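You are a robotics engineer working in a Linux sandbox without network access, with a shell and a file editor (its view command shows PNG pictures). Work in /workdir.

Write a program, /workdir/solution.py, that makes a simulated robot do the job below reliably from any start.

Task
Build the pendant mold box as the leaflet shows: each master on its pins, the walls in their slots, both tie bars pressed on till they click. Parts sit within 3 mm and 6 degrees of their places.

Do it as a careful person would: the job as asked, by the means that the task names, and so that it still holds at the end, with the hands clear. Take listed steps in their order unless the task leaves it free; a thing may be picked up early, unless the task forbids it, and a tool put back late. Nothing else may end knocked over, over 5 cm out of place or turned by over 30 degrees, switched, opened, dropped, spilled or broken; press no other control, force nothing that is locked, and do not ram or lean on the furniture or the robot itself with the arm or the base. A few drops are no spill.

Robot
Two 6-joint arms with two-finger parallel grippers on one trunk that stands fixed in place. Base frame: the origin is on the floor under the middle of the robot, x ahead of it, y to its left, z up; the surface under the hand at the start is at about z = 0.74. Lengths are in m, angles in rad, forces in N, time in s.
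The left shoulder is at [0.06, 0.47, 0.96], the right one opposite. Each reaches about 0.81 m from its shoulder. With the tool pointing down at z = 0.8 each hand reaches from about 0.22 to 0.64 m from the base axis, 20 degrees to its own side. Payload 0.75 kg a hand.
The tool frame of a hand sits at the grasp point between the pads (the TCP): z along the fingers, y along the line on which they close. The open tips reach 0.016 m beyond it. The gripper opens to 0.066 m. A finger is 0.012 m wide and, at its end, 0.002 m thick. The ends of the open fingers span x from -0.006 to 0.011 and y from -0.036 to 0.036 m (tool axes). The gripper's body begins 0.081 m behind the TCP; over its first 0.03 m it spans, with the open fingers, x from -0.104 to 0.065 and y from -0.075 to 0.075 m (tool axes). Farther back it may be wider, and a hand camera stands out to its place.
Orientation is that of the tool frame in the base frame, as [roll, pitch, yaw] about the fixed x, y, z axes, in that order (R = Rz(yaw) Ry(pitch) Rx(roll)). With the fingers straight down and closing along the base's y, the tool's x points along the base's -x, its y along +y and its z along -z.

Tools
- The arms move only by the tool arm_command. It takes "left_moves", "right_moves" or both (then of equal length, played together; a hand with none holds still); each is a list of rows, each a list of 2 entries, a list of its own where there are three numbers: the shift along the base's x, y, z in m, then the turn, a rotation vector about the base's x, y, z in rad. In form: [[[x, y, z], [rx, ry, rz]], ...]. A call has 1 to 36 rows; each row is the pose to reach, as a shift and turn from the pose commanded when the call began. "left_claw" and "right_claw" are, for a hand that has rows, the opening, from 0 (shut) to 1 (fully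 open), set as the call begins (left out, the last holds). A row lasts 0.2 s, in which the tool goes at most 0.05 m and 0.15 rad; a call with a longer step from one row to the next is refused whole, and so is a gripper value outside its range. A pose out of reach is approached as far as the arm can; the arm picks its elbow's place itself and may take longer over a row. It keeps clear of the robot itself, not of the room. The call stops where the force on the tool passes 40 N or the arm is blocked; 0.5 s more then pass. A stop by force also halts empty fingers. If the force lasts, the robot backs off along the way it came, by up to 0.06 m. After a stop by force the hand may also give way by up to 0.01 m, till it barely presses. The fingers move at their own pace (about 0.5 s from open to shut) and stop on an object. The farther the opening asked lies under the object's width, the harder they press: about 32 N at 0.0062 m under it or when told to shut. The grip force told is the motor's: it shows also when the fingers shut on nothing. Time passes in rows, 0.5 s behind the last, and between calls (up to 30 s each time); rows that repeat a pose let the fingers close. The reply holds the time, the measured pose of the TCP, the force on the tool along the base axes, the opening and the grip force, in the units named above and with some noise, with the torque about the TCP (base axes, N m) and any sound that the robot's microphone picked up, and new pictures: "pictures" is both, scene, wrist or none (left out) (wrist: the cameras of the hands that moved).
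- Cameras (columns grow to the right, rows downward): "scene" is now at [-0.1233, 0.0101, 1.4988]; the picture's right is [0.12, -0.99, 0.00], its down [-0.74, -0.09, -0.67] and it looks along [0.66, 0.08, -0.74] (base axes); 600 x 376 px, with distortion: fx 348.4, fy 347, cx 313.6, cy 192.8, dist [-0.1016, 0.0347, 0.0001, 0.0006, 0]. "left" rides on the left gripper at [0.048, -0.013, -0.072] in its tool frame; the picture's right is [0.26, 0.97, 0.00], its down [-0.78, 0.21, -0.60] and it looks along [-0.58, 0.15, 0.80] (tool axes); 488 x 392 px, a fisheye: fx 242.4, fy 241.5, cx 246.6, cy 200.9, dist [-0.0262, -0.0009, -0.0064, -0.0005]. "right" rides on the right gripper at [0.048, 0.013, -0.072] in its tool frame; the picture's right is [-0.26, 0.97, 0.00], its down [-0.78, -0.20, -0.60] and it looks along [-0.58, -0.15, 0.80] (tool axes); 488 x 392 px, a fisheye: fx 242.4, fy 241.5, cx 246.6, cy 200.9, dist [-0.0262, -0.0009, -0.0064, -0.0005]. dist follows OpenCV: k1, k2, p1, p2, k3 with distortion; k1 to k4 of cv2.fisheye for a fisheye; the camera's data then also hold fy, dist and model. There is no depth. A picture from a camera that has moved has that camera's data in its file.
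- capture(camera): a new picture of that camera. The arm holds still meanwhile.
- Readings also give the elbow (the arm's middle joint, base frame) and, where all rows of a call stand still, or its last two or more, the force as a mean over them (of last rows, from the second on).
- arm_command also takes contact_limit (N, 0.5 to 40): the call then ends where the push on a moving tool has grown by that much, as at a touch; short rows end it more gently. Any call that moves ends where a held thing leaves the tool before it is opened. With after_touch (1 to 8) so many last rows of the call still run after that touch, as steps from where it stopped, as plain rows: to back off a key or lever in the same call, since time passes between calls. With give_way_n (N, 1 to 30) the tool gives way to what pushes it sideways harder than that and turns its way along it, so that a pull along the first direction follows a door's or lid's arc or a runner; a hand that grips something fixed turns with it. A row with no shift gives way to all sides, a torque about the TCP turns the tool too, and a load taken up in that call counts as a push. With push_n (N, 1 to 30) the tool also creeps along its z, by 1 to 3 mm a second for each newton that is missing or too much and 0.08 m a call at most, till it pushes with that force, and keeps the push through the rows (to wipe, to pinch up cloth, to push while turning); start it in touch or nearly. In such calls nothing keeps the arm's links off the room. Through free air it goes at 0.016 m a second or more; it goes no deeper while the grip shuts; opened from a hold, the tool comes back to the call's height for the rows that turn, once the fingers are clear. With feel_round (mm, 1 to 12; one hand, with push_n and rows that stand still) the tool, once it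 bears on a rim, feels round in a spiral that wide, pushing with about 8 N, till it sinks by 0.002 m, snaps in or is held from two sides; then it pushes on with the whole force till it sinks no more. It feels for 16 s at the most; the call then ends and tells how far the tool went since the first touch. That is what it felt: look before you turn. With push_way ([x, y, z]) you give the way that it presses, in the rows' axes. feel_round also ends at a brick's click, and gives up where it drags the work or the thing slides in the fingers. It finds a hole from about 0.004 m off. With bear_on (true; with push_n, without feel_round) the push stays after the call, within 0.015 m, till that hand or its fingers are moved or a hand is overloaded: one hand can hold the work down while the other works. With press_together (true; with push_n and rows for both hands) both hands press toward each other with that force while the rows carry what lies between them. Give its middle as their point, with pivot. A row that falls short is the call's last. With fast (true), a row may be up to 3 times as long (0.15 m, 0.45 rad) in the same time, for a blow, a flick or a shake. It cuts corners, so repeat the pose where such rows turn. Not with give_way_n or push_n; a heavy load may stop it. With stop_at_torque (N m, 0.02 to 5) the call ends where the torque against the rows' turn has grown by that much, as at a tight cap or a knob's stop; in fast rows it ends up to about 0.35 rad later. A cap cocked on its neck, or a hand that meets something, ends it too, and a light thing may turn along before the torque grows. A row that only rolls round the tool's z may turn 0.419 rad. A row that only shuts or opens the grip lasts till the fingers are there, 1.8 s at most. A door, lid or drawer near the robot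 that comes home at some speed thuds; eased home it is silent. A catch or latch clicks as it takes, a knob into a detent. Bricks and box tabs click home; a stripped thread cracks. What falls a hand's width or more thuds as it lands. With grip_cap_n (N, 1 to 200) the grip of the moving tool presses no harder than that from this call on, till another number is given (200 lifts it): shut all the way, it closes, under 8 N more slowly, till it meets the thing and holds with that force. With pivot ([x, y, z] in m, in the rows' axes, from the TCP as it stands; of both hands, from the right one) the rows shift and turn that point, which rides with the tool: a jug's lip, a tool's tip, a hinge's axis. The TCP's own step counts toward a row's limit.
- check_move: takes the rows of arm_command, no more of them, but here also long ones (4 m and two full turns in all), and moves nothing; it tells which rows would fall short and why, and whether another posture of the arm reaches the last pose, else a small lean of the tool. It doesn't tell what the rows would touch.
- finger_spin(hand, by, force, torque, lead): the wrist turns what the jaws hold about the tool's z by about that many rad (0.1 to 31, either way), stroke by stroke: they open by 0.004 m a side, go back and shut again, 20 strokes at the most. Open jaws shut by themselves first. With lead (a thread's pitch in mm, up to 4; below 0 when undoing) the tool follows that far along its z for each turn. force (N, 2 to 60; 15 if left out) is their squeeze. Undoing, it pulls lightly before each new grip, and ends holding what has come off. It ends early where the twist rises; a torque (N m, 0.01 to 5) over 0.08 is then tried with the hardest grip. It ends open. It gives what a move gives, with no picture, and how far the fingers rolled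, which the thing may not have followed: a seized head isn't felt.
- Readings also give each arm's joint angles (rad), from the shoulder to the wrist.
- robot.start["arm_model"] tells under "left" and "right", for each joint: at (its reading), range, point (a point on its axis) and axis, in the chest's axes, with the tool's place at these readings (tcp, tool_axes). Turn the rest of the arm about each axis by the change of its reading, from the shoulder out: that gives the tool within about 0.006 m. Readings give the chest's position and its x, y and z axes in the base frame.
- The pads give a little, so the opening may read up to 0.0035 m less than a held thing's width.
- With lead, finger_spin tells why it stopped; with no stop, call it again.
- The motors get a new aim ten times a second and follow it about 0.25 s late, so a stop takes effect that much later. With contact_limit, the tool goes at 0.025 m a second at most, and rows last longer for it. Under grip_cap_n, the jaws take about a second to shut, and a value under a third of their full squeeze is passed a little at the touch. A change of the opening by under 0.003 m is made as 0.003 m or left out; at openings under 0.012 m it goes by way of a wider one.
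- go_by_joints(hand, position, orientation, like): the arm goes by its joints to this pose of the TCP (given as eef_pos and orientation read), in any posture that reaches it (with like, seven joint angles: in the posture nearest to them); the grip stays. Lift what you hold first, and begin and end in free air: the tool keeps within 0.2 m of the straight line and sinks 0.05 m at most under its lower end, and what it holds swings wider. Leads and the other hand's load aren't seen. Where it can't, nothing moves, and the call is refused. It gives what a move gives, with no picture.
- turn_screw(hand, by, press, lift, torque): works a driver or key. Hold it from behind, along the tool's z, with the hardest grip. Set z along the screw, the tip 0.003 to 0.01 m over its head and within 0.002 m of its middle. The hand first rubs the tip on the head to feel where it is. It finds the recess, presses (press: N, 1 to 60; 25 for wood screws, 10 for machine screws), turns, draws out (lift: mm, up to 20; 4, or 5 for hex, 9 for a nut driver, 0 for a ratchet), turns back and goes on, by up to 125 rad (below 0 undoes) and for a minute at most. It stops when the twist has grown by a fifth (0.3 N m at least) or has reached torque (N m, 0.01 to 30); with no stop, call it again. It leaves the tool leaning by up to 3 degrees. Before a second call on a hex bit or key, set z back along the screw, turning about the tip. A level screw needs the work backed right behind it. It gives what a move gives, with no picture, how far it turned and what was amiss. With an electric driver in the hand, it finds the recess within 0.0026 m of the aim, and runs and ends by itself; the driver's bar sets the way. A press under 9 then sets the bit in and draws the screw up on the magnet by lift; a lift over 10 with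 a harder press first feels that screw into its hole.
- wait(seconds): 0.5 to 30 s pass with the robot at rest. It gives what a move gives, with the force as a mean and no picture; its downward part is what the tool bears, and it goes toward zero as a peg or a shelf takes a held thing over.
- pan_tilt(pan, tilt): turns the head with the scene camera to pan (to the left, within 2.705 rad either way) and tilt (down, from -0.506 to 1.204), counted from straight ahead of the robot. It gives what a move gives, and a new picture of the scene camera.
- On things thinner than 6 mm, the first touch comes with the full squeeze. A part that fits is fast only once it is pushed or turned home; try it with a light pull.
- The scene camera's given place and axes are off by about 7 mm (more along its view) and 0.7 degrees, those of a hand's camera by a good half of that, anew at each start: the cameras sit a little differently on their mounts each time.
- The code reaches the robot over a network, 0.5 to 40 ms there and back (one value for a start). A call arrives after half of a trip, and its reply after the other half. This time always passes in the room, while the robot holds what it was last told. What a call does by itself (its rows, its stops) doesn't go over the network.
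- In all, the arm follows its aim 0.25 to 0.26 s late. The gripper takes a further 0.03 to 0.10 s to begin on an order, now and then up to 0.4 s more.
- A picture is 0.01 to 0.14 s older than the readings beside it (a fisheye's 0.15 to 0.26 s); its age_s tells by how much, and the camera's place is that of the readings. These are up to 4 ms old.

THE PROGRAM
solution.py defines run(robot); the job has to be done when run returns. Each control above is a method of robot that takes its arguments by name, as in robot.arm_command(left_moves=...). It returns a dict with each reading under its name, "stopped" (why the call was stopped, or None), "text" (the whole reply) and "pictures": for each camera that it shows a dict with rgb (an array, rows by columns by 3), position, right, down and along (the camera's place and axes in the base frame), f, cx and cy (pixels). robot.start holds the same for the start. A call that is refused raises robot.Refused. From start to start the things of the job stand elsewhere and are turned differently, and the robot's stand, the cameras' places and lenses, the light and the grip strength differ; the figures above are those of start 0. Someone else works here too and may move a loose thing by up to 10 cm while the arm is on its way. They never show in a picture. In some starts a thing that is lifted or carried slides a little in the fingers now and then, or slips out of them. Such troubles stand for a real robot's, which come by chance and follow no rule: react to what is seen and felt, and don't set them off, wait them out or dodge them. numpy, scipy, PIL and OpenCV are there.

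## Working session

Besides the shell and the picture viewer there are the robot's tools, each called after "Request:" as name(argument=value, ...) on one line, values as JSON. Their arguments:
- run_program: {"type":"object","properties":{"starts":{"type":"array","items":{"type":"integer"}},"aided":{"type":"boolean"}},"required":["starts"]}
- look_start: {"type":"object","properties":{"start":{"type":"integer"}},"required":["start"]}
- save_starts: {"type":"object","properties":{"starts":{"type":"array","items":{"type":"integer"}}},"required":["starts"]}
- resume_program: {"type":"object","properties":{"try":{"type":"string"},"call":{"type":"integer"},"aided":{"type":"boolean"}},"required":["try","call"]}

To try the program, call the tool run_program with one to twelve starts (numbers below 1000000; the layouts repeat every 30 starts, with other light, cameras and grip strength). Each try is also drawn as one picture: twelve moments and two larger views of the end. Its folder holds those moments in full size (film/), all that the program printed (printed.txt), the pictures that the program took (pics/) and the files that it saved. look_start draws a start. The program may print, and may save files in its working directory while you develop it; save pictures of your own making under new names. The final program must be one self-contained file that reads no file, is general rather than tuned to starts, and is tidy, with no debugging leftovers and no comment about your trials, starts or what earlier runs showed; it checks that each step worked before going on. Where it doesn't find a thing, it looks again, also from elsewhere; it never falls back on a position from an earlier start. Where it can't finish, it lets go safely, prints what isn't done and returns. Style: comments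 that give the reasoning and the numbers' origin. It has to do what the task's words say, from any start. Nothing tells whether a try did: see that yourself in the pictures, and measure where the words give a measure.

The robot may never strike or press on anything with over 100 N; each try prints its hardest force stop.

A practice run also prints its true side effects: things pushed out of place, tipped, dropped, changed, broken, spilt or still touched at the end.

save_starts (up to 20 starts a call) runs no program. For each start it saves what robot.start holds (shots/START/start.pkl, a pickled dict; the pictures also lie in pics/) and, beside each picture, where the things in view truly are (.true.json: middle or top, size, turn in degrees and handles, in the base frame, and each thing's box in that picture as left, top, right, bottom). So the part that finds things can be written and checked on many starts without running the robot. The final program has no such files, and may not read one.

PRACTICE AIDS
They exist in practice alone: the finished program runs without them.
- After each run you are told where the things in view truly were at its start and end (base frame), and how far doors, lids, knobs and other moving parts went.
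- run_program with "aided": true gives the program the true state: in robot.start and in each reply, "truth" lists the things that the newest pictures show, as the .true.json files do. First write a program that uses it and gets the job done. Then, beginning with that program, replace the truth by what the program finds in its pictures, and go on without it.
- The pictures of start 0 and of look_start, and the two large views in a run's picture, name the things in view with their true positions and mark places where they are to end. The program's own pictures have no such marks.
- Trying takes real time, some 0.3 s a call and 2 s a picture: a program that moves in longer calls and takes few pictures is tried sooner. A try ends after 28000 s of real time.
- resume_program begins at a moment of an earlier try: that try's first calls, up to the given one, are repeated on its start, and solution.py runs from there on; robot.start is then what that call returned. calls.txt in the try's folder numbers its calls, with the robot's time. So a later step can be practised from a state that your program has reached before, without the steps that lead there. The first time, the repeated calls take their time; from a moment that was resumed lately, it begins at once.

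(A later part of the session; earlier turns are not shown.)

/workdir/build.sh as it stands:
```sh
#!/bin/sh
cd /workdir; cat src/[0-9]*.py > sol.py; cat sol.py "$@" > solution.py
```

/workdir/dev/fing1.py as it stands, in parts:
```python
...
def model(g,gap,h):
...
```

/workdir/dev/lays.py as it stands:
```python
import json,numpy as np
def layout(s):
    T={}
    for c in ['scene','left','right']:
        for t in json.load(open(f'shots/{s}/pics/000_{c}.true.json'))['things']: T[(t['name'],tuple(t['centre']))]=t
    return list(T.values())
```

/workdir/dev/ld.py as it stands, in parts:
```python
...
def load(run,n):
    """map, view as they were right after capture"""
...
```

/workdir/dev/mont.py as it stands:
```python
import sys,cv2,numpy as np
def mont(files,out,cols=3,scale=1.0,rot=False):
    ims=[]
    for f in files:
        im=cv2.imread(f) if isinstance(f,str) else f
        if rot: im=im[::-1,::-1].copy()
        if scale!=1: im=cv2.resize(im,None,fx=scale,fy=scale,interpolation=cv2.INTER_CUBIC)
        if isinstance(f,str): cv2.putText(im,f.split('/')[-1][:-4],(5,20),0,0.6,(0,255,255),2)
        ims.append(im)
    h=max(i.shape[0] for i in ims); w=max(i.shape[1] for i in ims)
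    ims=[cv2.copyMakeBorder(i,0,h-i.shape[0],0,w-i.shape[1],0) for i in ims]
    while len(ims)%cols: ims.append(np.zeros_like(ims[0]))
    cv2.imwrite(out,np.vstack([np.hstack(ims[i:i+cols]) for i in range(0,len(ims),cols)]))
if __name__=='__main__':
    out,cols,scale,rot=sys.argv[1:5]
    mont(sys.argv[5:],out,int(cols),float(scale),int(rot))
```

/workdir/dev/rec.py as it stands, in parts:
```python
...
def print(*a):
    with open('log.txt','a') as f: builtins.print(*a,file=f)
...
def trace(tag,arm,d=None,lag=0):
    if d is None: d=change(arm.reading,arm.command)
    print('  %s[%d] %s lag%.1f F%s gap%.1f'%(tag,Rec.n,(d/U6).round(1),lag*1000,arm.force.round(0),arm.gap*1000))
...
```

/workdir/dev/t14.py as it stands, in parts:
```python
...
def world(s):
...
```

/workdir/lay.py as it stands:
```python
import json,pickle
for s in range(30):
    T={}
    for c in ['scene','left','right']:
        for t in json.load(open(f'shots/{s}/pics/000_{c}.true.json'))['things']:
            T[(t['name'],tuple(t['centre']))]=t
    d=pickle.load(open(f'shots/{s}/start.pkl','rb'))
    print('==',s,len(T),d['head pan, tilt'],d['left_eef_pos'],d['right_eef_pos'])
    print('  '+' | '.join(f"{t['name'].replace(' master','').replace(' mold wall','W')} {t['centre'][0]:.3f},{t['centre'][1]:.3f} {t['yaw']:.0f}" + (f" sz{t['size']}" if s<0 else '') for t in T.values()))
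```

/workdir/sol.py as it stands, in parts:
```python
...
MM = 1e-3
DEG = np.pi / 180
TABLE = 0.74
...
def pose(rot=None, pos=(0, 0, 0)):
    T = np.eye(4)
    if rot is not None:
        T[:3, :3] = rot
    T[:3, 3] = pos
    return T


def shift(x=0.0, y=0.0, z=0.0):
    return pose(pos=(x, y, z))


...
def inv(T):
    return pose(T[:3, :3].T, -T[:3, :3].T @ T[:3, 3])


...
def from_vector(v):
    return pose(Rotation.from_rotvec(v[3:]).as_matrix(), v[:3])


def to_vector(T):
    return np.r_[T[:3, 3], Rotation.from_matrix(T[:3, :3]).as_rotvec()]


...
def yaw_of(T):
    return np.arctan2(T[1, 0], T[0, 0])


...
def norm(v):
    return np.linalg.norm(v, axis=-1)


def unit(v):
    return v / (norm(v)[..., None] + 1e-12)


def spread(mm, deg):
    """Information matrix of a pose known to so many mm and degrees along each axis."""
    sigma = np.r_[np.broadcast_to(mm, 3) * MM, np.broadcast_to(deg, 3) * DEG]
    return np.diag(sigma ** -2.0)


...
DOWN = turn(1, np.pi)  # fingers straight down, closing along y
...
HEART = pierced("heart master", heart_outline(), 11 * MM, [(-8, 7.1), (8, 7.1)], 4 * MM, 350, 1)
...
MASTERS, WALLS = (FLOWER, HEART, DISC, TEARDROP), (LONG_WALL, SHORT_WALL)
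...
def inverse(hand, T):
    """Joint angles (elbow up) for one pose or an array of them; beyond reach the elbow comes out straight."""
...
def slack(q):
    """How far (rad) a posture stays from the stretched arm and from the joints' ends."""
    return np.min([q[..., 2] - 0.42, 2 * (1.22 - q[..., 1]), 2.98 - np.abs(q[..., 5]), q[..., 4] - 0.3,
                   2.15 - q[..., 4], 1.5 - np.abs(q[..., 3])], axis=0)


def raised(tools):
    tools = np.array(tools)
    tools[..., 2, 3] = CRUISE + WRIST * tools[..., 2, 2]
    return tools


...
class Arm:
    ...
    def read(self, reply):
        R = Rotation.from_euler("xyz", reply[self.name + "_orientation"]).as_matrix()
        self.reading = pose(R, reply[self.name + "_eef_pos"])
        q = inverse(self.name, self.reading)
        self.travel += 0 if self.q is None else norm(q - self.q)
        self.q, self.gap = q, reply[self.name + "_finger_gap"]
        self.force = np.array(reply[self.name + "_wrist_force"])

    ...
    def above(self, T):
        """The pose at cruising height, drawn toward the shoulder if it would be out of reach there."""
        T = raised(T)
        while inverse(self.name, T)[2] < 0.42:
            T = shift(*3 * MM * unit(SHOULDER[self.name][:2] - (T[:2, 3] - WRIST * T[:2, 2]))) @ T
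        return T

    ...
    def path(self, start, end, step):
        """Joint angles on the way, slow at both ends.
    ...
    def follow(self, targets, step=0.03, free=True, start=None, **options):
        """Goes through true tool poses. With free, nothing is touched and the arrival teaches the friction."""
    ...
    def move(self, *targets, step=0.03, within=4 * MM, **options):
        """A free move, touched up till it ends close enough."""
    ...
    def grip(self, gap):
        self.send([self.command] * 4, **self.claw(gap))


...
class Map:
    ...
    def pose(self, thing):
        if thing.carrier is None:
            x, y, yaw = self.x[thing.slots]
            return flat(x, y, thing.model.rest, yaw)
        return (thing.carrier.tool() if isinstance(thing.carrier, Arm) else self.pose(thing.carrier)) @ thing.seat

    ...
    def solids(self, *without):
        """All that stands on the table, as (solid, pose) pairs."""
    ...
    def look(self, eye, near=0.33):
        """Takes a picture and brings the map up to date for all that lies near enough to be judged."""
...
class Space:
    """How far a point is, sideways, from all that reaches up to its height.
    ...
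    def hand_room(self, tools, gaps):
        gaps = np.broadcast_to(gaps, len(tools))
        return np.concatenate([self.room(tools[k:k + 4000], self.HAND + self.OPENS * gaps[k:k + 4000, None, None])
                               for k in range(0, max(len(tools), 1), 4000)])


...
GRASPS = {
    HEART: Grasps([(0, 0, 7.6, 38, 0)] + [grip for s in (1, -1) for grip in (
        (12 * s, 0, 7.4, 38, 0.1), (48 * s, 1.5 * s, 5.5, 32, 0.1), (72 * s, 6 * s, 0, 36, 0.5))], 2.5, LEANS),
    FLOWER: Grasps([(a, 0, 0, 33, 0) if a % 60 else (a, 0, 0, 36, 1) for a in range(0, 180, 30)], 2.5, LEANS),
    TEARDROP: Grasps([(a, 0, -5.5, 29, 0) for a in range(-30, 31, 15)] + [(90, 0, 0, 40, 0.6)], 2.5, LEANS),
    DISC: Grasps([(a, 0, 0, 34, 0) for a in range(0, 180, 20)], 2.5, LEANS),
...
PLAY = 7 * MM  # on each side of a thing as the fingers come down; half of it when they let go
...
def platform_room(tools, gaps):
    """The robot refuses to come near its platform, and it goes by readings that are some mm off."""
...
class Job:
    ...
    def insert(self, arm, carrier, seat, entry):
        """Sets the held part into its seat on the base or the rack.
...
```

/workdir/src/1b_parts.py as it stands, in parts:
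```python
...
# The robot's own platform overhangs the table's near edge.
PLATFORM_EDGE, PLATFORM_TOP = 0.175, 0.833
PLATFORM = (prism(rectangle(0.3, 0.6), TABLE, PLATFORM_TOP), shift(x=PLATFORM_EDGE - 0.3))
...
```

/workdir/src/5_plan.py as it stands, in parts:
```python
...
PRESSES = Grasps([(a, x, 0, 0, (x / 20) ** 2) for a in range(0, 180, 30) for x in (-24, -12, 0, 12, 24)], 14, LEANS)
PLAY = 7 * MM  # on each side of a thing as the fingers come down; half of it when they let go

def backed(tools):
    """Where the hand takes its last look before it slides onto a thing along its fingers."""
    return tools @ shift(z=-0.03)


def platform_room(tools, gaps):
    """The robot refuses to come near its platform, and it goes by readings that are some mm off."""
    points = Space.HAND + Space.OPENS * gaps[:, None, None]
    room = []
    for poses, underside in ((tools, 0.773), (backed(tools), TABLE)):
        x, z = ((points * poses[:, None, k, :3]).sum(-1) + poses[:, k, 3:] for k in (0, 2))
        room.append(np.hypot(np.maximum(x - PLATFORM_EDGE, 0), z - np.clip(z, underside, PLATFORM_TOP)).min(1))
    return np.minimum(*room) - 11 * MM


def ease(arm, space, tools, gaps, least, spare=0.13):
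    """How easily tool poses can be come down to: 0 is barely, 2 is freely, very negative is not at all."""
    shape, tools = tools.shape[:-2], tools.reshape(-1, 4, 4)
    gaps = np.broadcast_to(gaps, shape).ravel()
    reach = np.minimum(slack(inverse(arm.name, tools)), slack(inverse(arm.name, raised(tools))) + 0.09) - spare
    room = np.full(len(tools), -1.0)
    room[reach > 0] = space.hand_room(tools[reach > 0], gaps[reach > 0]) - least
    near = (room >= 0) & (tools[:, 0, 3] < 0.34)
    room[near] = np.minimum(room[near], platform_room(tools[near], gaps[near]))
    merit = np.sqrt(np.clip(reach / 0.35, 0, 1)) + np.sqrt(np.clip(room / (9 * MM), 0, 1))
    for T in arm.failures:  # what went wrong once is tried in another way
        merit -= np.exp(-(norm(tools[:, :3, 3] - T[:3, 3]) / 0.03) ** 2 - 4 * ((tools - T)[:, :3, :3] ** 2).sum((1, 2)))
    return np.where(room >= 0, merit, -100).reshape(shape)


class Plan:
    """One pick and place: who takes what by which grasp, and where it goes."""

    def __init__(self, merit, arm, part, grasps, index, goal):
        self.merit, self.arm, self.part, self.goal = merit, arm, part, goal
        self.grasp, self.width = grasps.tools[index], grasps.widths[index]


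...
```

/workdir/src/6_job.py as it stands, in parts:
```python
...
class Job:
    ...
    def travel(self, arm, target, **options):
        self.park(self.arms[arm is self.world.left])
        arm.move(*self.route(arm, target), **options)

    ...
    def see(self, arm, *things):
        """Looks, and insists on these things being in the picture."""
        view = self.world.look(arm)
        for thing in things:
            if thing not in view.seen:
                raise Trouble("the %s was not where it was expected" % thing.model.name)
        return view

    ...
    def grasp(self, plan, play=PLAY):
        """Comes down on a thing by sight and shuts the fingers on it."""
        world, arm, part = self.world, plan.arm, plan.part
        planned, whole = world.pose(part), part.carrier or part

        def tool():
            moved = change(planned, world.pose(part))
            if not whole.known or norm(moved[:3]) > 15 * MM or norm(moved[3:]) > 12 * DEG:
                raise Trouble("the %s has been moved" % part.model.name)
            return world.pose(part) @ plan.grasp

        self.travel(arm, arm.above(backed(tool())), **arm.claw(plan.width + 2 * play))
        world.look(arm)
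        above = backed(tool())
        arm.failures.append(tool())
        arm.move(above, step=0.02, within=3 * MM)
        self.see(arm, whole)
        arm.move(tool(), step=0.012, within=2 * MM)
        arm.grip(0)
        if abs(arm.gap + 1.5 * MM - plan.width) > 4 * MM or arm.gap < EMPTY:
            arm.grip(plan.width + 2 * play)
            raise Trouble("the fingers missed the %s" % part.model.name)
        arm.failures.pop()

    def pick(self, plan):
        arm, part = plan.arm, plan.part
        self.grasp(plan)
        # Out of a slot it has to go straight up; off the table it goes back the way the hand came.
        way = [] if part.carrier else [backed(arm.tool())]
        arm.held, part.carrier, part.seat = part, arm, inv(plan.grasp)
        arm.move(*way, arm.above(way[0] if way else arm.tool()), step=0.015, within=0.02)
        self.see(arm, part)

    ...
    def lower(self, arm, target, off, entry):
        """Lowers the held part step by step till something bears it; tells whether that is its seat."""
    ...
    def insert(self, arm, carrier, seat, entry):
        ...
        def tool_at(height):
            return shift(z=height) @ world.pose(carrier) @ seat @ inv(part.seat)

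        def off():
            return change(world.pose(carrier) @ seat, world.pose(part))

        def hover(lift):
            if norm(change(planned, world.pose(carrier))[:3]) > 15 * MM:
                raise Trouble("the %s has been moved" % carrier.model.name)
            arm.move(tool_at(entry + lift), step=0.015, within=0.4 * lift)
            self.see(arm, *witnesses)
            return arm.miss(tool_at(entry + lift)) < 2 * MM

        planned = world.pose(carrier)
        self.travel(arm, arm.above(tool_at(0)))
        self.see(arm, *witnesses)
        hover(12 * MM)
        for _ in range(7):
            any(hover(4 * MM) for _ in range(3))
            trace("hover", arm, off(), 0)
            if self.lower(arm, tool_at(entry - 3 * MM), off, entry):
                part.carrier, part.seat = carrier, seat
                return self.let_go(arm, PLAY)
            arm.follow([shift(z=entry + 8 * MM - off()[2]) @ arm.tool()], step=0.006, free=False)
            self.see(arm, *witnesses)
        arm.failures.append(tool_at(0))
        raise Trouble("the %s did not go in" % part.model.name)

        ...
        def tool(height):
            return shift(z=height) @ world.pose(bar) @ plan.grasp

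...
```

```bash
cd /workdir; python - <<'E'
s=open('src/6_job.py').read()
s=s.replace("""        arm.move(tool(), step=0.012, within=2 * MM)
        arm.grip(0)
""","""        arm.move(tool(), step=0.012, within=2 * MM)
        # The pads square the thing up between them; the rest of the hand's miss stays in the grip.
        seat = from_vector(to_vector(inv(arm.tool()) @ tool()) * (1, 0, 1, 0, 1, 0)) @ inv(plan.grasp)
        arm.grip(0)
""")
s=s.replace("""        arm.failures.pop()

""","""        arm.failures.pop()
        return seat

""")
s=s.replace("""        self.grasp(plan)
        # Out of""","""        part.seat = self.grasp(plan)
        # Out of""")
s=s.replace("""        arm.held, part.carrier, part.seat = part, arm, inv(plan.grasp)
""","""        arm.held, part.carrier = part, arm
        arm.leeway = spread(2, [2, 5, 1]) if part.model in MASTERS else spread([1.5, 1.2, 1], [1, 1.5, 0.2])
""")
s=s.replace("""        self.world.look(arm)
        trace("borne", arm, off(), lag)
        return off()[2] < 3 * MM and norm(off()[:2]) < 4 * MM and norm(off()[3:]) < 5 * DEG
""","""        if arm.held.model not in WALLS:
            self.world.look(arm)
        trace("borne", arm, off(), lag)
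        return off()[2] < min(0.55 * entry, 7 * MM) and norm(off()[:2]) < 4 * MM and norm(off()[3:]) < 5 * DEG
""")
s=s.replace("""            return shift(z=height) @ world.pose(carrier) @ seat @ inv(part.seat)
""","""            return shift(*aside, height) @ world.pose(carrier) @ seat @ inv(part.seat)
""")
s=s.replace("""        planned = world.pose(carrier)
        self.travel(arm, arm.above(tool_at(0)))
""","""        planned, aside = world.pose(carrier), np.zeros(2)
        self.travel(arm, arm.above(tool_at(0)))
""")
s=s.replace("""        for _ in range(7):
            any(hover(4 * MM) for _ in range(3))
""","""        for attempt in range(8):
            any(hover(4 * MM) for _ in range(3))
""")
s=s.replace("""            arm.follow([shift(z=entry + 8 * MM - off()[2]) @ arm.tool()], step=0.006, free=False)
            self.see(arm, *witnesses)
""","""            arm.follow([shift(z=entry + 8 * MM - off()[2]) @ arm.tool()], step=0.006, free=False)
            before = part.seat
            self.see(arm, *witnesses)
""") if False else s
s=s.replace("""            trace("hover", arm, off(), 0)
            if self.lower(""","""            trace("hover", arm, off(), 0)
            before = part.seat
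            if self.lower(""")
s=s.replace("""            self.see(arm, *witnesses)
        arm.failures.append(tool_at(0))
""","""            self.see(arm, *witnesses)
            # An end that was pushed up has met something, so the next try shuns that end. With no such hint
            # and after repeated misses, the aim goes round by the golden angle, in case the sight is biased.
            lean = (arm.tool() @ part.seat - arm.tool() @ before)[:2, 2]
            if part.model not in MASTERS and norm(lean) > 1 * DEG:
                aside = np.clip(aside + 0.8 * MM * unit(lean), -2 * MM, 2 * MM)
            elif attempt:
                aside = 1.2 * MM * np.array([np.cos(2.4 * attempt), np.sin(2.4 * attempt)])
        arm.failures.append(tool_at(0))
""")
open('src/6_job.py','w').write(s)
E
grep -n "part.seat = self.grasp" -B3 -A8 src/6_job.py; cat dev/t14.py
```

```text
97-
98-    def pick(self, plan):
99-        arm, part = plan.arm, plan.part
100:        part.seat = self.grasp(plan)
101-        # Out of a slot it has to go straight up; off the table it goes back the way the hand came.
102-        way = [] if part.carrier else [backed(arm.tool())]
103-        arm.held, part.carrier = part, arm
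104-        arm.leeway = spread(2, [2, 5, 1]) if part.model in MASTERS else spread([1.5, 1.2, 1], [1, 1.5, 0.2])
105-        arm.move(*way, arm.above(way[0] if way else arm.tool()), step=0.015, within=0.02)
106-        self.see(arm, part)
107-
108-    def let_go(self, arm, play):
import sys,pickle,time;sys.path.insert(0,'.');sys.path.insert(0,'dev')
from sol import *
from lays import layout
import json,glob
Arm.calibrate=lambda *a:None
class R: pass
def world(s):
    r=R();r.start=pickle.load(open(f'shots/{s}/start.pkl','rb'));m=Map(r);L=layout(s);used=[]
    for t in m.loose():
        key={'base':'box base'}.get(t.model.name,t.model.name)
        c=[l for l in L if l['name'].endswith(key) and l not in used]
        if not c:
            if t is not m.leaflet: print('no truth',key);continue
            far=max(apply(flat(*l['centre'][:2],0,0),[[0.11 if 'base' in l['name'] else .06,0,0]])[0,0] for l in L if -.23<l['centre'][1]<.23)
            m.put(t,flat(far+.015,0,TABLE,-np.pi/2),1,1);continue
        l=c[0];used.append(l);yaw=[v for k,v in l.items() if 'turn' in k or 'yaw' in k][0]*DEG+(np.pi/2 if t.model is BAR else 0)
        m.put(t,flat(*l['centre'][:2],0,yaw)@shift(y=-.0965 if t is m.leaflet else 0),1,1)
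    return m
def sim(s):
    m=world(s);pl=Planner(m);out=[];t0=time.time();todo=list(range(10));over=lambda:pl.overreach(m.pose(m.base)[None],todo)[0];out.append('over %.0f'%(over()*1000))
    placeof=lambda part:[p for k,p in PLACES if k is part.model][0]
    for d in range(3):
        if over()<=0: break
        for n in range(6):
            plan,poses,struck=pl.drag(todo)
            if not struck: break
            ko=[(BASE.solids[0],T) for T in poses[::2]]+[(sd,plan.goal) for sd in BASE.solids]+[(prism(rectangle(.115,.095),-PLATE,0),plan.goal)]
            r=pl.relay(struck[0],placeof(struck[0]),plan.goal,ko);out.append('move %s %s %.1f'%(struck[0].model.name[:5],r.arm.name[0],r.merit));m.put(r.part,r.goal,1,1)
        m.put(m.base,plan.goal,1,1);out.append('DRAG %s %dcm %.0f° m%.1f over %.0f'%(plan.arm.name[0],len(poses)-1,wrap(yaw_of(plan.goal)-yaw_of(poses[0]))/DEG,plan.merit,over()*1000))
    for k in range(10):
        model=PLACES[k][0]
        for n in range(4):
            parts=[t for t in m.things if t.model is model and t.carrier is not m.base]
            ks=[j for j in todo if PLACES[j][0] is model]
            plan,j=min(((best_of(pl.direct(a,p,PLACES[j][1]) for p in parts for a in pl.arms),j) for j in ks),key=lambda e:e[0].merit)
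            if plan.merit>.3 or model in WALLS: break
            r=best_of(pl.relay(p,PLACES[j][1]) for p in parts);out.append('%s>%.1f'%(r.arm.name[0],r.merit));m.put(r.part,r.goal,1,1)
        todo.remove(j);out.append('%s/%s %.1f'%(model.name[:2],plan.arm.name[0],plan.merit));plan.part.carrier,plan.part.seat=m.base,plan.goal
    print(s,'%.0fs'%(time.time()-t0),' '.join(out),flush=True)
if __name__=='__main__':
    for s in sys.argv[1:]: sim(int(s))
```

```bash
cd /workdir; ./build.sh dev/rec.py; cat > dev/t27.py <<'E'
import sys;sys.path.insert(0,'/workdir/dev')
from ld import *
m,v=load('018_start16',13)
for t in m.things: print(t.model.name,t.known,getattr(t.carrier,'name',None) or (t.carrier and t.carrier.model.name),m.pose(t)[:3,3].round(3),round(yaw_of(m.pose(t))/DEG))
heart=[t for t in m.things if t.model is HEART][0]
g=GRASPS[HEART];tools=m.pose(heart)@g.tools;gaps=g.widths+2*PLAY;sp=Space(m.solids(heart))
for arm in (m.left,m.right):
    reach=np.minimum(slack(inverse(arm.name,tools)),slack(inverse(arm.name,raised(tools)))+.09)-.13
    room=sp.hand_room(tools,gaps)-4*MM;pr=platform_room(tools,gaps)
    print(arm.name,(reach>0).sum(),(room>=0).sum(),(pr>=0).sum(),((reach>0)&(room>=0)).sum())
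    o=np.argsort(-np.minimum(np.minimum(room,pr),reach*.05))[:6]
    for i in o: print('  lean %.0f head %.0f reach %.2f room %.1f plat %.1f'%(np.arccos(-g.tools[i,2,2])/DEG,yaw_of(tools[i]@inv(DOWN))/DEG,reach[i],room[i]*1e3,pr[i]*1e3))
E
python dev/t27.py; tail -12 runs/018_start16/log.txt | cut -c1-200; python lay.py 16 2>/dev/null | head -20
```

```text
leaflet True None [0.616 0.034 0.74 ] -85
base True None [0.346 0.071 0.756] 180
rack True None [0.382 0.241 0.74 ] -87
flower master True base [0.313 0.047 0.756] 180
heart master True None [0.195 0.177 0.74 ] 90
disc master True None [ 0.245 -0.17   0.74 ] 56
teardrop master True None [ 0.231 -0.055  0.74 ] -110
tie bar True None [0.505 0.09  0.74 ] 121
tie bar True None [ 0.494 -0.197  0.74 ] 121
long wall False rack [0.307 0.237 0.748] -87
short wall False rack [0.357 0.24  0.748] -87
long wall False rack [0.407 0.243 0.748] -87
short wall False rack [0.457 0.246 0.748] -87
left 80 95 2 69
  lean 35 head -168 reach 0.27 room 2.0 plat -1.1
  lean 26 head 0 reach 0.49 room -4.0 plat -3.0
  lean 26 head -180 reach 0.30 room -4.0 plat 0.1
  lean 35 head -180 reach 0.21 room -4.0 plat 3.7
  lean 35 head 168 reach 0.14 room -4.0 plat -1.0
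  lean 26 head -12 reach 0.56 room -4.0 plat -4.9
right 8 95 2 6
  lean 35 head 72 reach 0.02 room 22.8 plat -11.0
  lean 26 head -132 reach 0.06 room 38.4 plat -11.0
  lean 26 head -108 reach -0.12 room 23.2 plat -11.0
  lean 26 head 72 reach 0.13 room 23.6 plat -11.0
  lean 26 head 48 reach 0.04 room 39.2 plat -11.0
  lean 35 head 48 reach 0.20 room 38.8 plat -11.0
  L12[37] r 0.5s seen:ba,fl | held flowe sh0.82 d[ 0.1 -0.  -0.1 -0.1 -0.2  0.1] | base n319 sh0.94 m1 d[-0.2 -0.1 -0.2 -0.1  0.1 -0.1]
  borne[37] [-0.4  0.6 -0.7  0.3  0.1  0.1] lag7.2 F[-3. -6.  6.] gap32.8
  L13[41] r 0.3s seen:ba | 
  sits True flowe n103 sh0.85 m0 d[-0.  -0.3  0.  -0.3 -0.1  0.2]
TROUBLE[41] no hand can take the heart master
TROUBLE[42] no hand can take the heart master
TROUBLE[42] no hand can take the heart master
TROUBLE[42] no hand can take the heart master
TROUBLE[42] no hand can take the heart master
TROUBLE[42] no hand can take the heart master
TROUBLE[42] no hand can take the heart master
TROUBLE[42] no hand can take the heart master
== 0 12 [0.12, 0.838] [0.3152, 0.1602, 1.0366] [0.3226, -0.1423, 0.9927]
  mold box base 0.521,0.095 18 | heart 0.318,-0.134 96 | flower 0.368,-0.248 166 | teardrop 0.463,-0.062 -5 | disc 0.391,-0.110 73 | longW 0.351,0.287 -92 | shortW 0.401,0.286 -92 | longW 0.451,0.284 -92 | shortW 0.501,0.283 -92 | tie bar 0.298,0.062 -47 | tie bar 0.566,-0.168 97 | wall rack 0.426,0.285 -92
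== 1 12 [-0.021, 0.829] [0.3884, 0.2865, 0.9924] [0.2844, -0.0487, 1.0551]
  mold box base 0.552,0.088 -106 | heart 0.300,0.129 84 | flower 0.340,-0.270 -161 | teardrop 0.399,0.024 175 | disc 0.407,0.105 13 | longW 0.474,0.303 -77 | shortW 0.523,0.314 -77 | longW 0.572,0.325 -77 | shortW 0.621,0.336 -77 | tie bar 0.417,-0.158 34 | tie bar 0.581,-0.090 84 | wall rack 0.547,0.319 -77
== 2 12 [0.188, 0.766] [0.3608, 0.2104, 0.9804] [0.279, -0.0764, 1.0487]
  mold box base 0.560,0.074 124 | heart 0.316,-0.055 -86 | flower 0.292,-0.256 -107 | teardrop 0.343,0.142 -54 | disc 0.582,-0.093 144 | longW 0.462,0.291 -73 | shortW 0.510,0.305 -73 | longW 0.558,0.320 -73 | shortW 0.606,0.334 -73 | tie bar 0.468,-0.168 -8 | tie bar 0.640,-0.209 6 | wall rack 0.534,0.312 -73
== 3 12 [0.098, 0.768] [0.2863, 0.0442, 1.0366] [0.3996, -0.2221, 1.0108]
  mold box base 0.480,-0.036 -151 | heart 0.307,0.026 -141 | flower 0.376,-0.283 31 | teardrop 0.249,-0.182 89 | disc 0.309,-0.283 122 | longW 0.374,0.201 -114 | shortW 0.420,0.181 -114 | longW 0.465,0.160 -114 | shortW 0.511,0.140 -114 | tie bar 0.622,-0.289 133 | tie bar 0.455,-0.261 -21 | wall rack 0.442,0.170 -114
== 4 12 [0.11, 0.698] [0.3169, 0.1576, 1.0353] [0.2798, -0.0705, 1.0483]
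  mold box base 0.571,0.047 15 | heart 0.415,-0.137 175 | flower 0.319,-0.010 -92 | teardrop 0.393,-0.054 -19 | disc 0.538,-0.198 89 | longW 0.336,0.239 -73 | shortW 0.384,0.254 -73 | longW 0.431,0.269 -73 | shortW 0.479,0.284 -73 | tie bar 0.362,0.074 -88 | tie bar 0.644,-0.182 -157 | wall rack 0.407,0.261 -73
== 5 12 [-0.166, 0.984] [0.3196, 0.1514, 1.0378] [0.3365, -0.1037, 1.0211]
  mold box base 0.468,-0.007 -69 | heart 0.277,0.046 -103 | flower 0.289,-0.036 64 | teardrop 0.220,-0.297 -135 | disc 0.221,-0.026 131 | longW 0.230,0.219 -103 | shortW 0.279,0.208 -103 | longW 0.328,0.197 -103 | shortW 0.377,0.186 -103 | tie bar 0.329,-0.239 40 | tie bar 0.501,-0.242 -54 | wall rack 0.303,0.202 -103
== 6 12 [-0.03, 1.004] [0.3781, 0.2642, 1.0241] [0.3269, -0.1337, 1.0395]
  mold box base 0.484,0.067 73 | heart 0.499,-0.242 143 | flower 0.521,-0.127 58 | teardrop 0.277,-0.283 -8 | disc 0.319,-0.210 -113 | longW 0.262,0.266 -76 | shortW 0.311,0.278 -76 | longW 0.359,0.290 -76 | shortW 0.408,0.302 -76 | tie bar 0.269,0.068 94 | tie bar 0.325,-0.081 -177 | wall rack 0.335,0.284 -76
== 7 12 [0.288, 1.012] [0.3977, 0.3347, 0.9809] [0.3476, -0.0486, 0.9816]
  mold box base 0.606,0.156 -81 | heart 0.459,0.171 122 | flower 0.325,-0.075 -169 | teardrop 0.342,0.065 -173 | disc 0.406,0.073 87 | longW 0.336,0.389 -94 | shortW 0.386,0.386 -94 | longW 0.436,0.383 -94 | shortW 0.486,0.380 -94 | tie bar 0.479,-0.114 -161 | tie bar 0.603,-0.063 -133 | wall rack 0.411,0.385 -94
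== 8 12 [-0.072, 0.817] [0.2698, 0.1048, 1.0585] [0.3633, -0.2056, 1.0137]
  mold box base 0.544,0.034 -78 | heart 0.391,-0.067 -124 | flower 0.274,-0.259 45 | teardrop 0.273,-0.052 3 | disc 0.601,-0.108 -179 | longW 0.272,0.286 -108 | shortW 0.319,0.271 -108 | longW 0.367,0.255 -108 | shortW 0.414,0.240 -108 | tie bar 0.389,0.043 -27 | tie bar 0.467,-0.239 66 | wall rack 0.343,0.263 -108
== 9 13 [0.054, 0.932] [0.4387, 0.3329, 0.9874] [0.2758, -0.0852, 1.0476]
  mold box base 0.387,0.086 -166 | heart 0.267,-0.055 -94 | flower 0.346,-0.054 142 | teardrop 0.443,-0.093 140 | disc 0.341,-0.122 -146 | longW 0.330,0.283 -62 | shortW 0.374,0.306 -62 | longW 0.418,0.329 -62 | shortW 0.463,0.353 -62 | tie bar 0.403,-0.202 5 | tie bar 0.515,-0.146 170 | wall rack 0.396,0.318 -62 | pendant mold box leaflet 0.690,-0.004 -90
```

```bash
cd /workdir; python - <<'E'
s=open('src/5_plan.py').read()
a=s.index("def platform_room");b=s.index("class Plan:")
s=s[:a]+'''def platform_room(tools, gaps):
    """The least distance from the robot's platform, at these poses and on the way there."""
    points = Space.HAND + Space.OPENS * gaps[:, None, None]
    room = []
    for poses, underside in ((tools, PLATFORM_UNDERSIDE), (backed(tools), TABLE)):
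        x, z = ((points * poses[:, None, k, :3]).sum(-1) + poses[:, k, 3:] for k in (0, 2))
        room.append(np.hypot(np.maximum(x - PLATFORM_EDGE, 0), z - np.clip(z, underside, PLATFORM_TOP)).min(1))
    return np.minimum(*room)


def ease(arm, space, tools, gaps, least, spare=0.13):
    """How easily tool poses can be come down to: 2 is freely, 0 with just the margins, IMPOSSIBLE not at all.

    The margins are `least` from things, `spare` from the joints' ends, and 11 mm from the platform,
    which the robot shuns by its own, less exact readings. Half of them may be given up at a price.
    """
    shape, tools = tools.shape[:-2], tools.reshape(-1, 4, 4)
    gaps = np.broadcast_to(gaps, shape).ravel()
    reach = np.minimum(slack(inverse(arm.name, tools)), slack(inverse(arm.name, raised(tools))) + 0.09)
    room, able = np.zeros(len(tools)), reach > 0.45 * spare
    room[able] = space.hand_room(tools[able], gaps[able])
    near = (room > 0) & (tools[:, 0, 3] < 0.34)
    room[near] = np.minimum(room[near], platform_room(tools[near], gaps[near]) - 11 * MM + least)
    kept = np.minimum(np.minimum(reach / spare, room / least), 1)
    merit = (np.sqrt(np.clip((reach - spare) / 0.35, 0, 1)) + np.sqrt(np.clip((room - least) / (9 * MM), 0, 1))
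             - 6 * (1 - kept))
    for T in arm.failures:  # what went wrong once is tried in another way
        merit -= np.exp(-(norm(tools[:, :3, 3] - T[:3, 3]) / 0.03) ** 2 - 4 * ((tools - T)[:, :3, :3] ** 2).sum((1, 2)))
    return np.where(kept > 0.45, merit, 5 * IMPOSSIBLE).reshape(shape)


'''+s[b:]
s=s.replace("PLAY = 7 * MM ","IMPOSSIBLE = -20  # any merit below this\nPLAY = 7 * MM ")
s=s.replace("> -20","> IMPOSSIBLE")
open('src/5_plan.py','w').write(s)
s=open('src/6_job.py').read()
s=s.replace("< -20","< IMPOSSIBLE").replace("(-20 if","(IMPOSSIBLE if")
open('src/6_job.py','w').write(s)
s=open('src/1b_parts.py').read()
s=s.replace("PLATFORM_EDGE, PLATFORM_TOP = 0.175, 0.833","PLATFORM_EDGE, PLATFORM_UNDERSIDE, PLATFORM_TOP = 0.175, 0.773, 0.833")
open('src/1b_parts.py','w').write(s)
E
./build.sh dev/rec.py; (python dev/t14.py $(seq 0 14) > /tmp/a.txt 2>&1 & python dev/t14.py $(seq 15 29) > /tmp/b.txt 2>&1; wait); cat /tmp/a.txt /tmp/b.txt | cut -c1-260
```

```text
0 13s over 17 DRAG l 4cm -3° m1.5 over -26 r>9.7 fl/l 4.0 he/l 2.7 di/l 2.8 r>9.8 te/l 4.0 lo/l 3.8 lo/l 4.0 sh/l 3.8 sh/l 4.0 ti/l 3.3 ti/r 1.8
1 14s over 70 move disc  l 9.9 move teard l 10.0 DRAG l 7cm 17° m0.9 over -15 r>9.3 fl/l 3.7 he/l 3.8 di/l 3.8 te/l 4.0 lo/l 3.7 lo/l 4.0 sh/l 3.4 sh/l 3.9 ti/l 1.5 ti/r 2.0
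2 11s over 116 move teard l 8.4 DRAG l 19cm 10° m0.5 over -23 fl/r 2.0 he/l 3.6 di/r 1.8 te/l 3.5 lo/l 4.0 lo/l 4.0 sh/l 4.0 sh/l 4.0 ti/r 2.5 r>7.9 ti/r 3.3
3 11s over 39 move heart r 9.6 DRAG r 20cm -48° m-0.8 over -1 fl/r 3.9 he/r 3.9 di/r 3.8 te/r 2.2 lo/l 3.9 lo/l 4.0 sh/l 3.3 sh/l 4.0 ti/r 3.5 ti/r 3.3
4 12s over 78 move tie b l 9.5 DRAG l 10cm -6° m1.0 over -26 fl/l 3.9 r>9.7 he/l 3.9 r>9.4 di/l 3.7 te/l 3.1 lo/l 3.7 lo/l 3.9 sh/l 3.7 sh/l 4.0 ti/l 3.2 r>7.2 ti/l 3.4
5 18s over 31 DRAG l 10cm -27° m0.1 over -0 fl/l 2.9 he/l 3.5 di/l 3.3 r>9.0 te/l 4.0 lo/l 3.2 lo/l 3.5 sh/l 3.3 sh/l 3.9 r>8.9 ti/r 3.3 ti/l 3.4
6 17s over 23 DRAG l 4cm 6° m1.5 over -25 r>9.7 fl/l 4.0 he/r 2.9 r>9.7 di/l 4.0 r>9.4 te/l 3.9 lo/l 3.8 lo/l 3.8 sh/l 3.9 sh/l 3.7 ti/l 3.5 ti/l 3.3
7 9s over 36 DRAG l 4cm 0° m0.8 over 1 DRAG l 1cm 2° m1.2 over -6 fl/l 3.6 he/l 3.8 di/l 3.6 te/l 4.0 lo/l 3.4 lo/l 4.0 sh/l 3.3 sh/l 4.0 ti/l 1.3 r>-93.7 ti/l 3.0
8 18s over 91 move tie b l 9.4 DRAG l 9cm -15° m0.3 over -1 r>9.2 fl/l 3.7 he/l 3.3 r>8.5 di/l 3.7 te/l 3.8 lo/l 3.3 lo/l 3.8 sh/l 3.5 sh/l 4.0 ti/l 3.2 r>9.1 ti/l 3.6
9 13s over -56 fl/r 3.7 he/l 3.6 di/r 3.2 r>9.8 te/l 4.0 lo/l 4.0 lo/l 3.9 sh/l 4.0 sh/l 3.9 r>9.1 ti/l 3.5 r>8.8 ti/l 3.3
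10 16s over 0 DRAG r 1cm -0° m1.2 over -2 fl/r 3.5 r>8.2 he/r 3.9 di/r 3.5 te/r 3.3 lo/r 1.6 lo/r -98.0 sh/l 3.2 sh/l 3.1 r>8.1 ti/l 3.0 ti/r 3.4
11 14s over 14 DRAG l 2cm -5° m1.2 over -8 fl/l 3.7 he/r 3.5 di/r 2.9 te/r 3.6 lo/l 3.6 lo/l 4.0 sh/l 3.0 sh/l 3.9 r>9.2 ti/r 3.6 r>8.9 ti/l 3.6
12 12s over -39 fl/r 2.0 r>9.5 he/l 3.8 di/r 2.9 te/l 2.5 lo/l 3.9 lo/l 3.8 sh/l 4.0 sh/l 3.8 r>8.9 ti/l 3.4 r>8.6 ti/l 3.4
13 18s over 56 move disc  l 10.0 DRAG l 7cm 17° m1.1 over -29 r>9.4 fl/l 3.9 he/l 3.8 di/l 4.0 te/l 3.7 lo/l 3.9 lo/l 3.8 sh/l 3.9 sh/l 3.9 r>9.1 ti/l 3.4 r>8.5 ti/l 3.6
14 10s over 19 DRAG l 4cm -7° m1.4 over -31 fl/l 3.7 he/l 3.7 di/l 3.7 te/l 3.9 lo/l 3.9 lo/l 3.8 sh/l 3.7 sh/l 3.7 ti/l 1.9 r>8.2 ti/l 3.3
15 10s over 50 DRAG l 6cm -13° m1.3 over -25 r>9.6 fl/l 3.9 he/l 3.8 di/l 4.0 te/l 3.7 lo/l 3.9 lo/l 3.9 sh/l 3.7 sh/l 4.0 ti/l 1.5 ti/r 2.0
16 9s over -93 fl/r 3.8 l>7.4 he/l 3.9 di/r 3.6 te/r 3.4 lo/l 4.0 lo/l 3.9 sh/l 4.0 sh/l 3.9 ti/r 3.6 ti/l 3.6
17 10s over 45 DRAG l 9cm -22° m0.1 over 0 DRAG l 2cm -5° m1.3 over -15 fl/r 3.1 he/r 2.9 di/r 3.2 r>9.0 te/l 4.0 lo/l 3.4 lo/l 3.9 sh/l 3.7 sh/l 4.0 ti/l 3.3 ti/r 3.3
18 11s over 12 move disc  r 9.7 DRAG r 13cm -26° m-0.1 over 1 DRAG r 2cm -5° m1.4 over -17 fl/r 4.0 he/r 3.7 di/r 4.0 te/r 3.3 lo/r 2.1 lo/l 4.0 sh/l 3.4 sh/l 4.0 ti/r 2.7 ti/r 2.8
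19 16s over 21 move heart r 9.8 move disc  r 9.7 DRAG l 16cm 37° m-0.5 over -2 fl/r 3.7 he/r 3.9 di/r 3.9 te/r 3.7 lo/l 3.7 lo/l 3.9 sh/l 3.2 sh/l 4.0 ti/r 3.5 ti/r 3.3
20 16s over 98 move flowe l 9.9 move disc  l 9.9 DRAG l 13cm 30° m0.5 over -22 fl/l 4.0 he/r 2.9 di/l 3.6 r>9.6 te/l 4.0 lo/l 4.0 lo/l 3.8 sh/l 3.7 sh/l 4.0 ti/r 2.3 ti/r 3.3
21 19s over -63 fl/l 2.4 he/l 3.3 r>9.8 di/l 4.0 te/l 3.6 lo/l 4.0 lo/l 3.9 sh/l 4.0 sh/l 4.0 r>8.9 ti/l 3.4 r>8.9 ti/l 3.4
22 14s over 42 DRAG l 8cm -16° m1.1 over -29 r>9.7 fl/l 4.0 he/l 3.8 di/l 3.8 te/l 3.9 lo/l 3.9 lo/l 3.7 sh/l 3.9 sh/l 3.8 ti/l 2.2 r>9.0 ti/l 3.5
23 12s over 19 DRAG l 2cm 3° m1.2 over -6 fl/l 3.9 he/l 3.1 di/l 3.3 te/l 3.7 lo/l 3.7 lo/l 4.0 sh/l 3.3 sh/l 4.0 r>8.3 ti/l 2.9 ti/r 2.1
24 13s over -7 fl/l 3.9 he/l 3.9 di/l 2.5 r>9.8 te/l 4.0 lo/l 3.9 lo/l 3.9 sh/l 3.3 sh/l 3.8 r>8.5 ti/l 3.1 r>7.9 ti/l 3.4
25 17s over 64 DRAG l 6cm -8° m-0.4 over 2 DRAG l 1cm -3° m1.0 over -1 fl/r 3.6 he/l 3.2 di/r 3.3 te/r 2.9 lo/l 3.6 lo/l 4.0 sh/l 3.3 sh/l 4.0 r>8.8 ti/l 3.5 r>8.9 ti/r 3.6
26 23s over -3 fl/l 3.5 r>9.4 he/l 3.8 di/r 2.7 te/l 4.0 lo/l 3.7 lo/l 3.7 sh/l 3.3 sh/l 4.0 r>9.3 ti/r 3.1 r>9.3 ti/l 3.6
27 10s over 3 DRAG l 3cm -0° m1.6 over -26 fl/r 3.5 he/l 3.2 di/r 2.8 r>9.3 te/l 4.0 lo/l 3.9 lo/l 3.9 sh/l 3.7 sh/l 3.7 ti/r 2.7 ti/l 2.5
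28 8s over 27 DRAG l 4cm 9° m0.8 over -7 fl/l 4.0 he/l 3.4 r>9.5 di/l 3.9 te/l 2.6 lo/l 3.4 lo/l 3.7 sh/l 3.3 sh/l 4.0 ti/l 2.8 ti/l 3.6
29 19s over -13 fl/l 3.9 r>9.2 he/l 3.6 di/l 0.9 r>9.5 te/l 3.9 lo/l 3.6 lo/l 3.9 sh/l 3.6 sh/l 4.0 r>8.3 ti/l 3.1 ti/r 3.1
```

```bash
cd /workdir; python lay.py 2>/dev/null | grep -A1 -E "^== (7|10) " ; python dev/mont.py v/a.png 2 1.4 0 shots/10/pics/*scene*.png shots/7/pics/*scene*.png; ls runs | grep -E "start(7|10|37|40)$"
```

```text
== 7 12 [0.288, 1.012] [0.3977, 0.3347, 0.9809] [0.3476, -0.0486, 0.9816]
  mold box base 0.606,0.156 -81 | heart 0.459,0.171 122 | flower 0.325,-0.075 -169 | teardrop 0.342,0.065 -173 | disc 0.406,0.073 87 | longW 0.336,0.389 -94 | shortW 0.386,0.386 -94 | longW 0.436,0.383 -94 | shortW 0.486,0.380 -94 | tie bar 0.479,-0.114 -161 | tie bar 0.603,-0.063 -133 | wall rack 0.411,0.385 -94
--
== 10 12 [-0.101, 0.859] [0.3115, 0.1676, 1.0753] [0.3154, -0.1601, 1.0438]
  mold box base 0.469,-0.059 33 | heart 0.196,-0.318 -75 | flower 0.292,0.050 164 | teardrop 0.239,-0.121 -145 | disc 0.230,0.009 162 | longW 0.244,0.202 -108 | shortW 0.291,0.186 -108 | longW 0.339,0.171 -108 | shortW 0.386,0.155 -108 | tie bar 0.344,-0.267 -118 | tie bar 0.504,-0.253 -41 | wall rack 0.315,0.178 -108
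009_start10
009_start7
012_start37
012_start40
```

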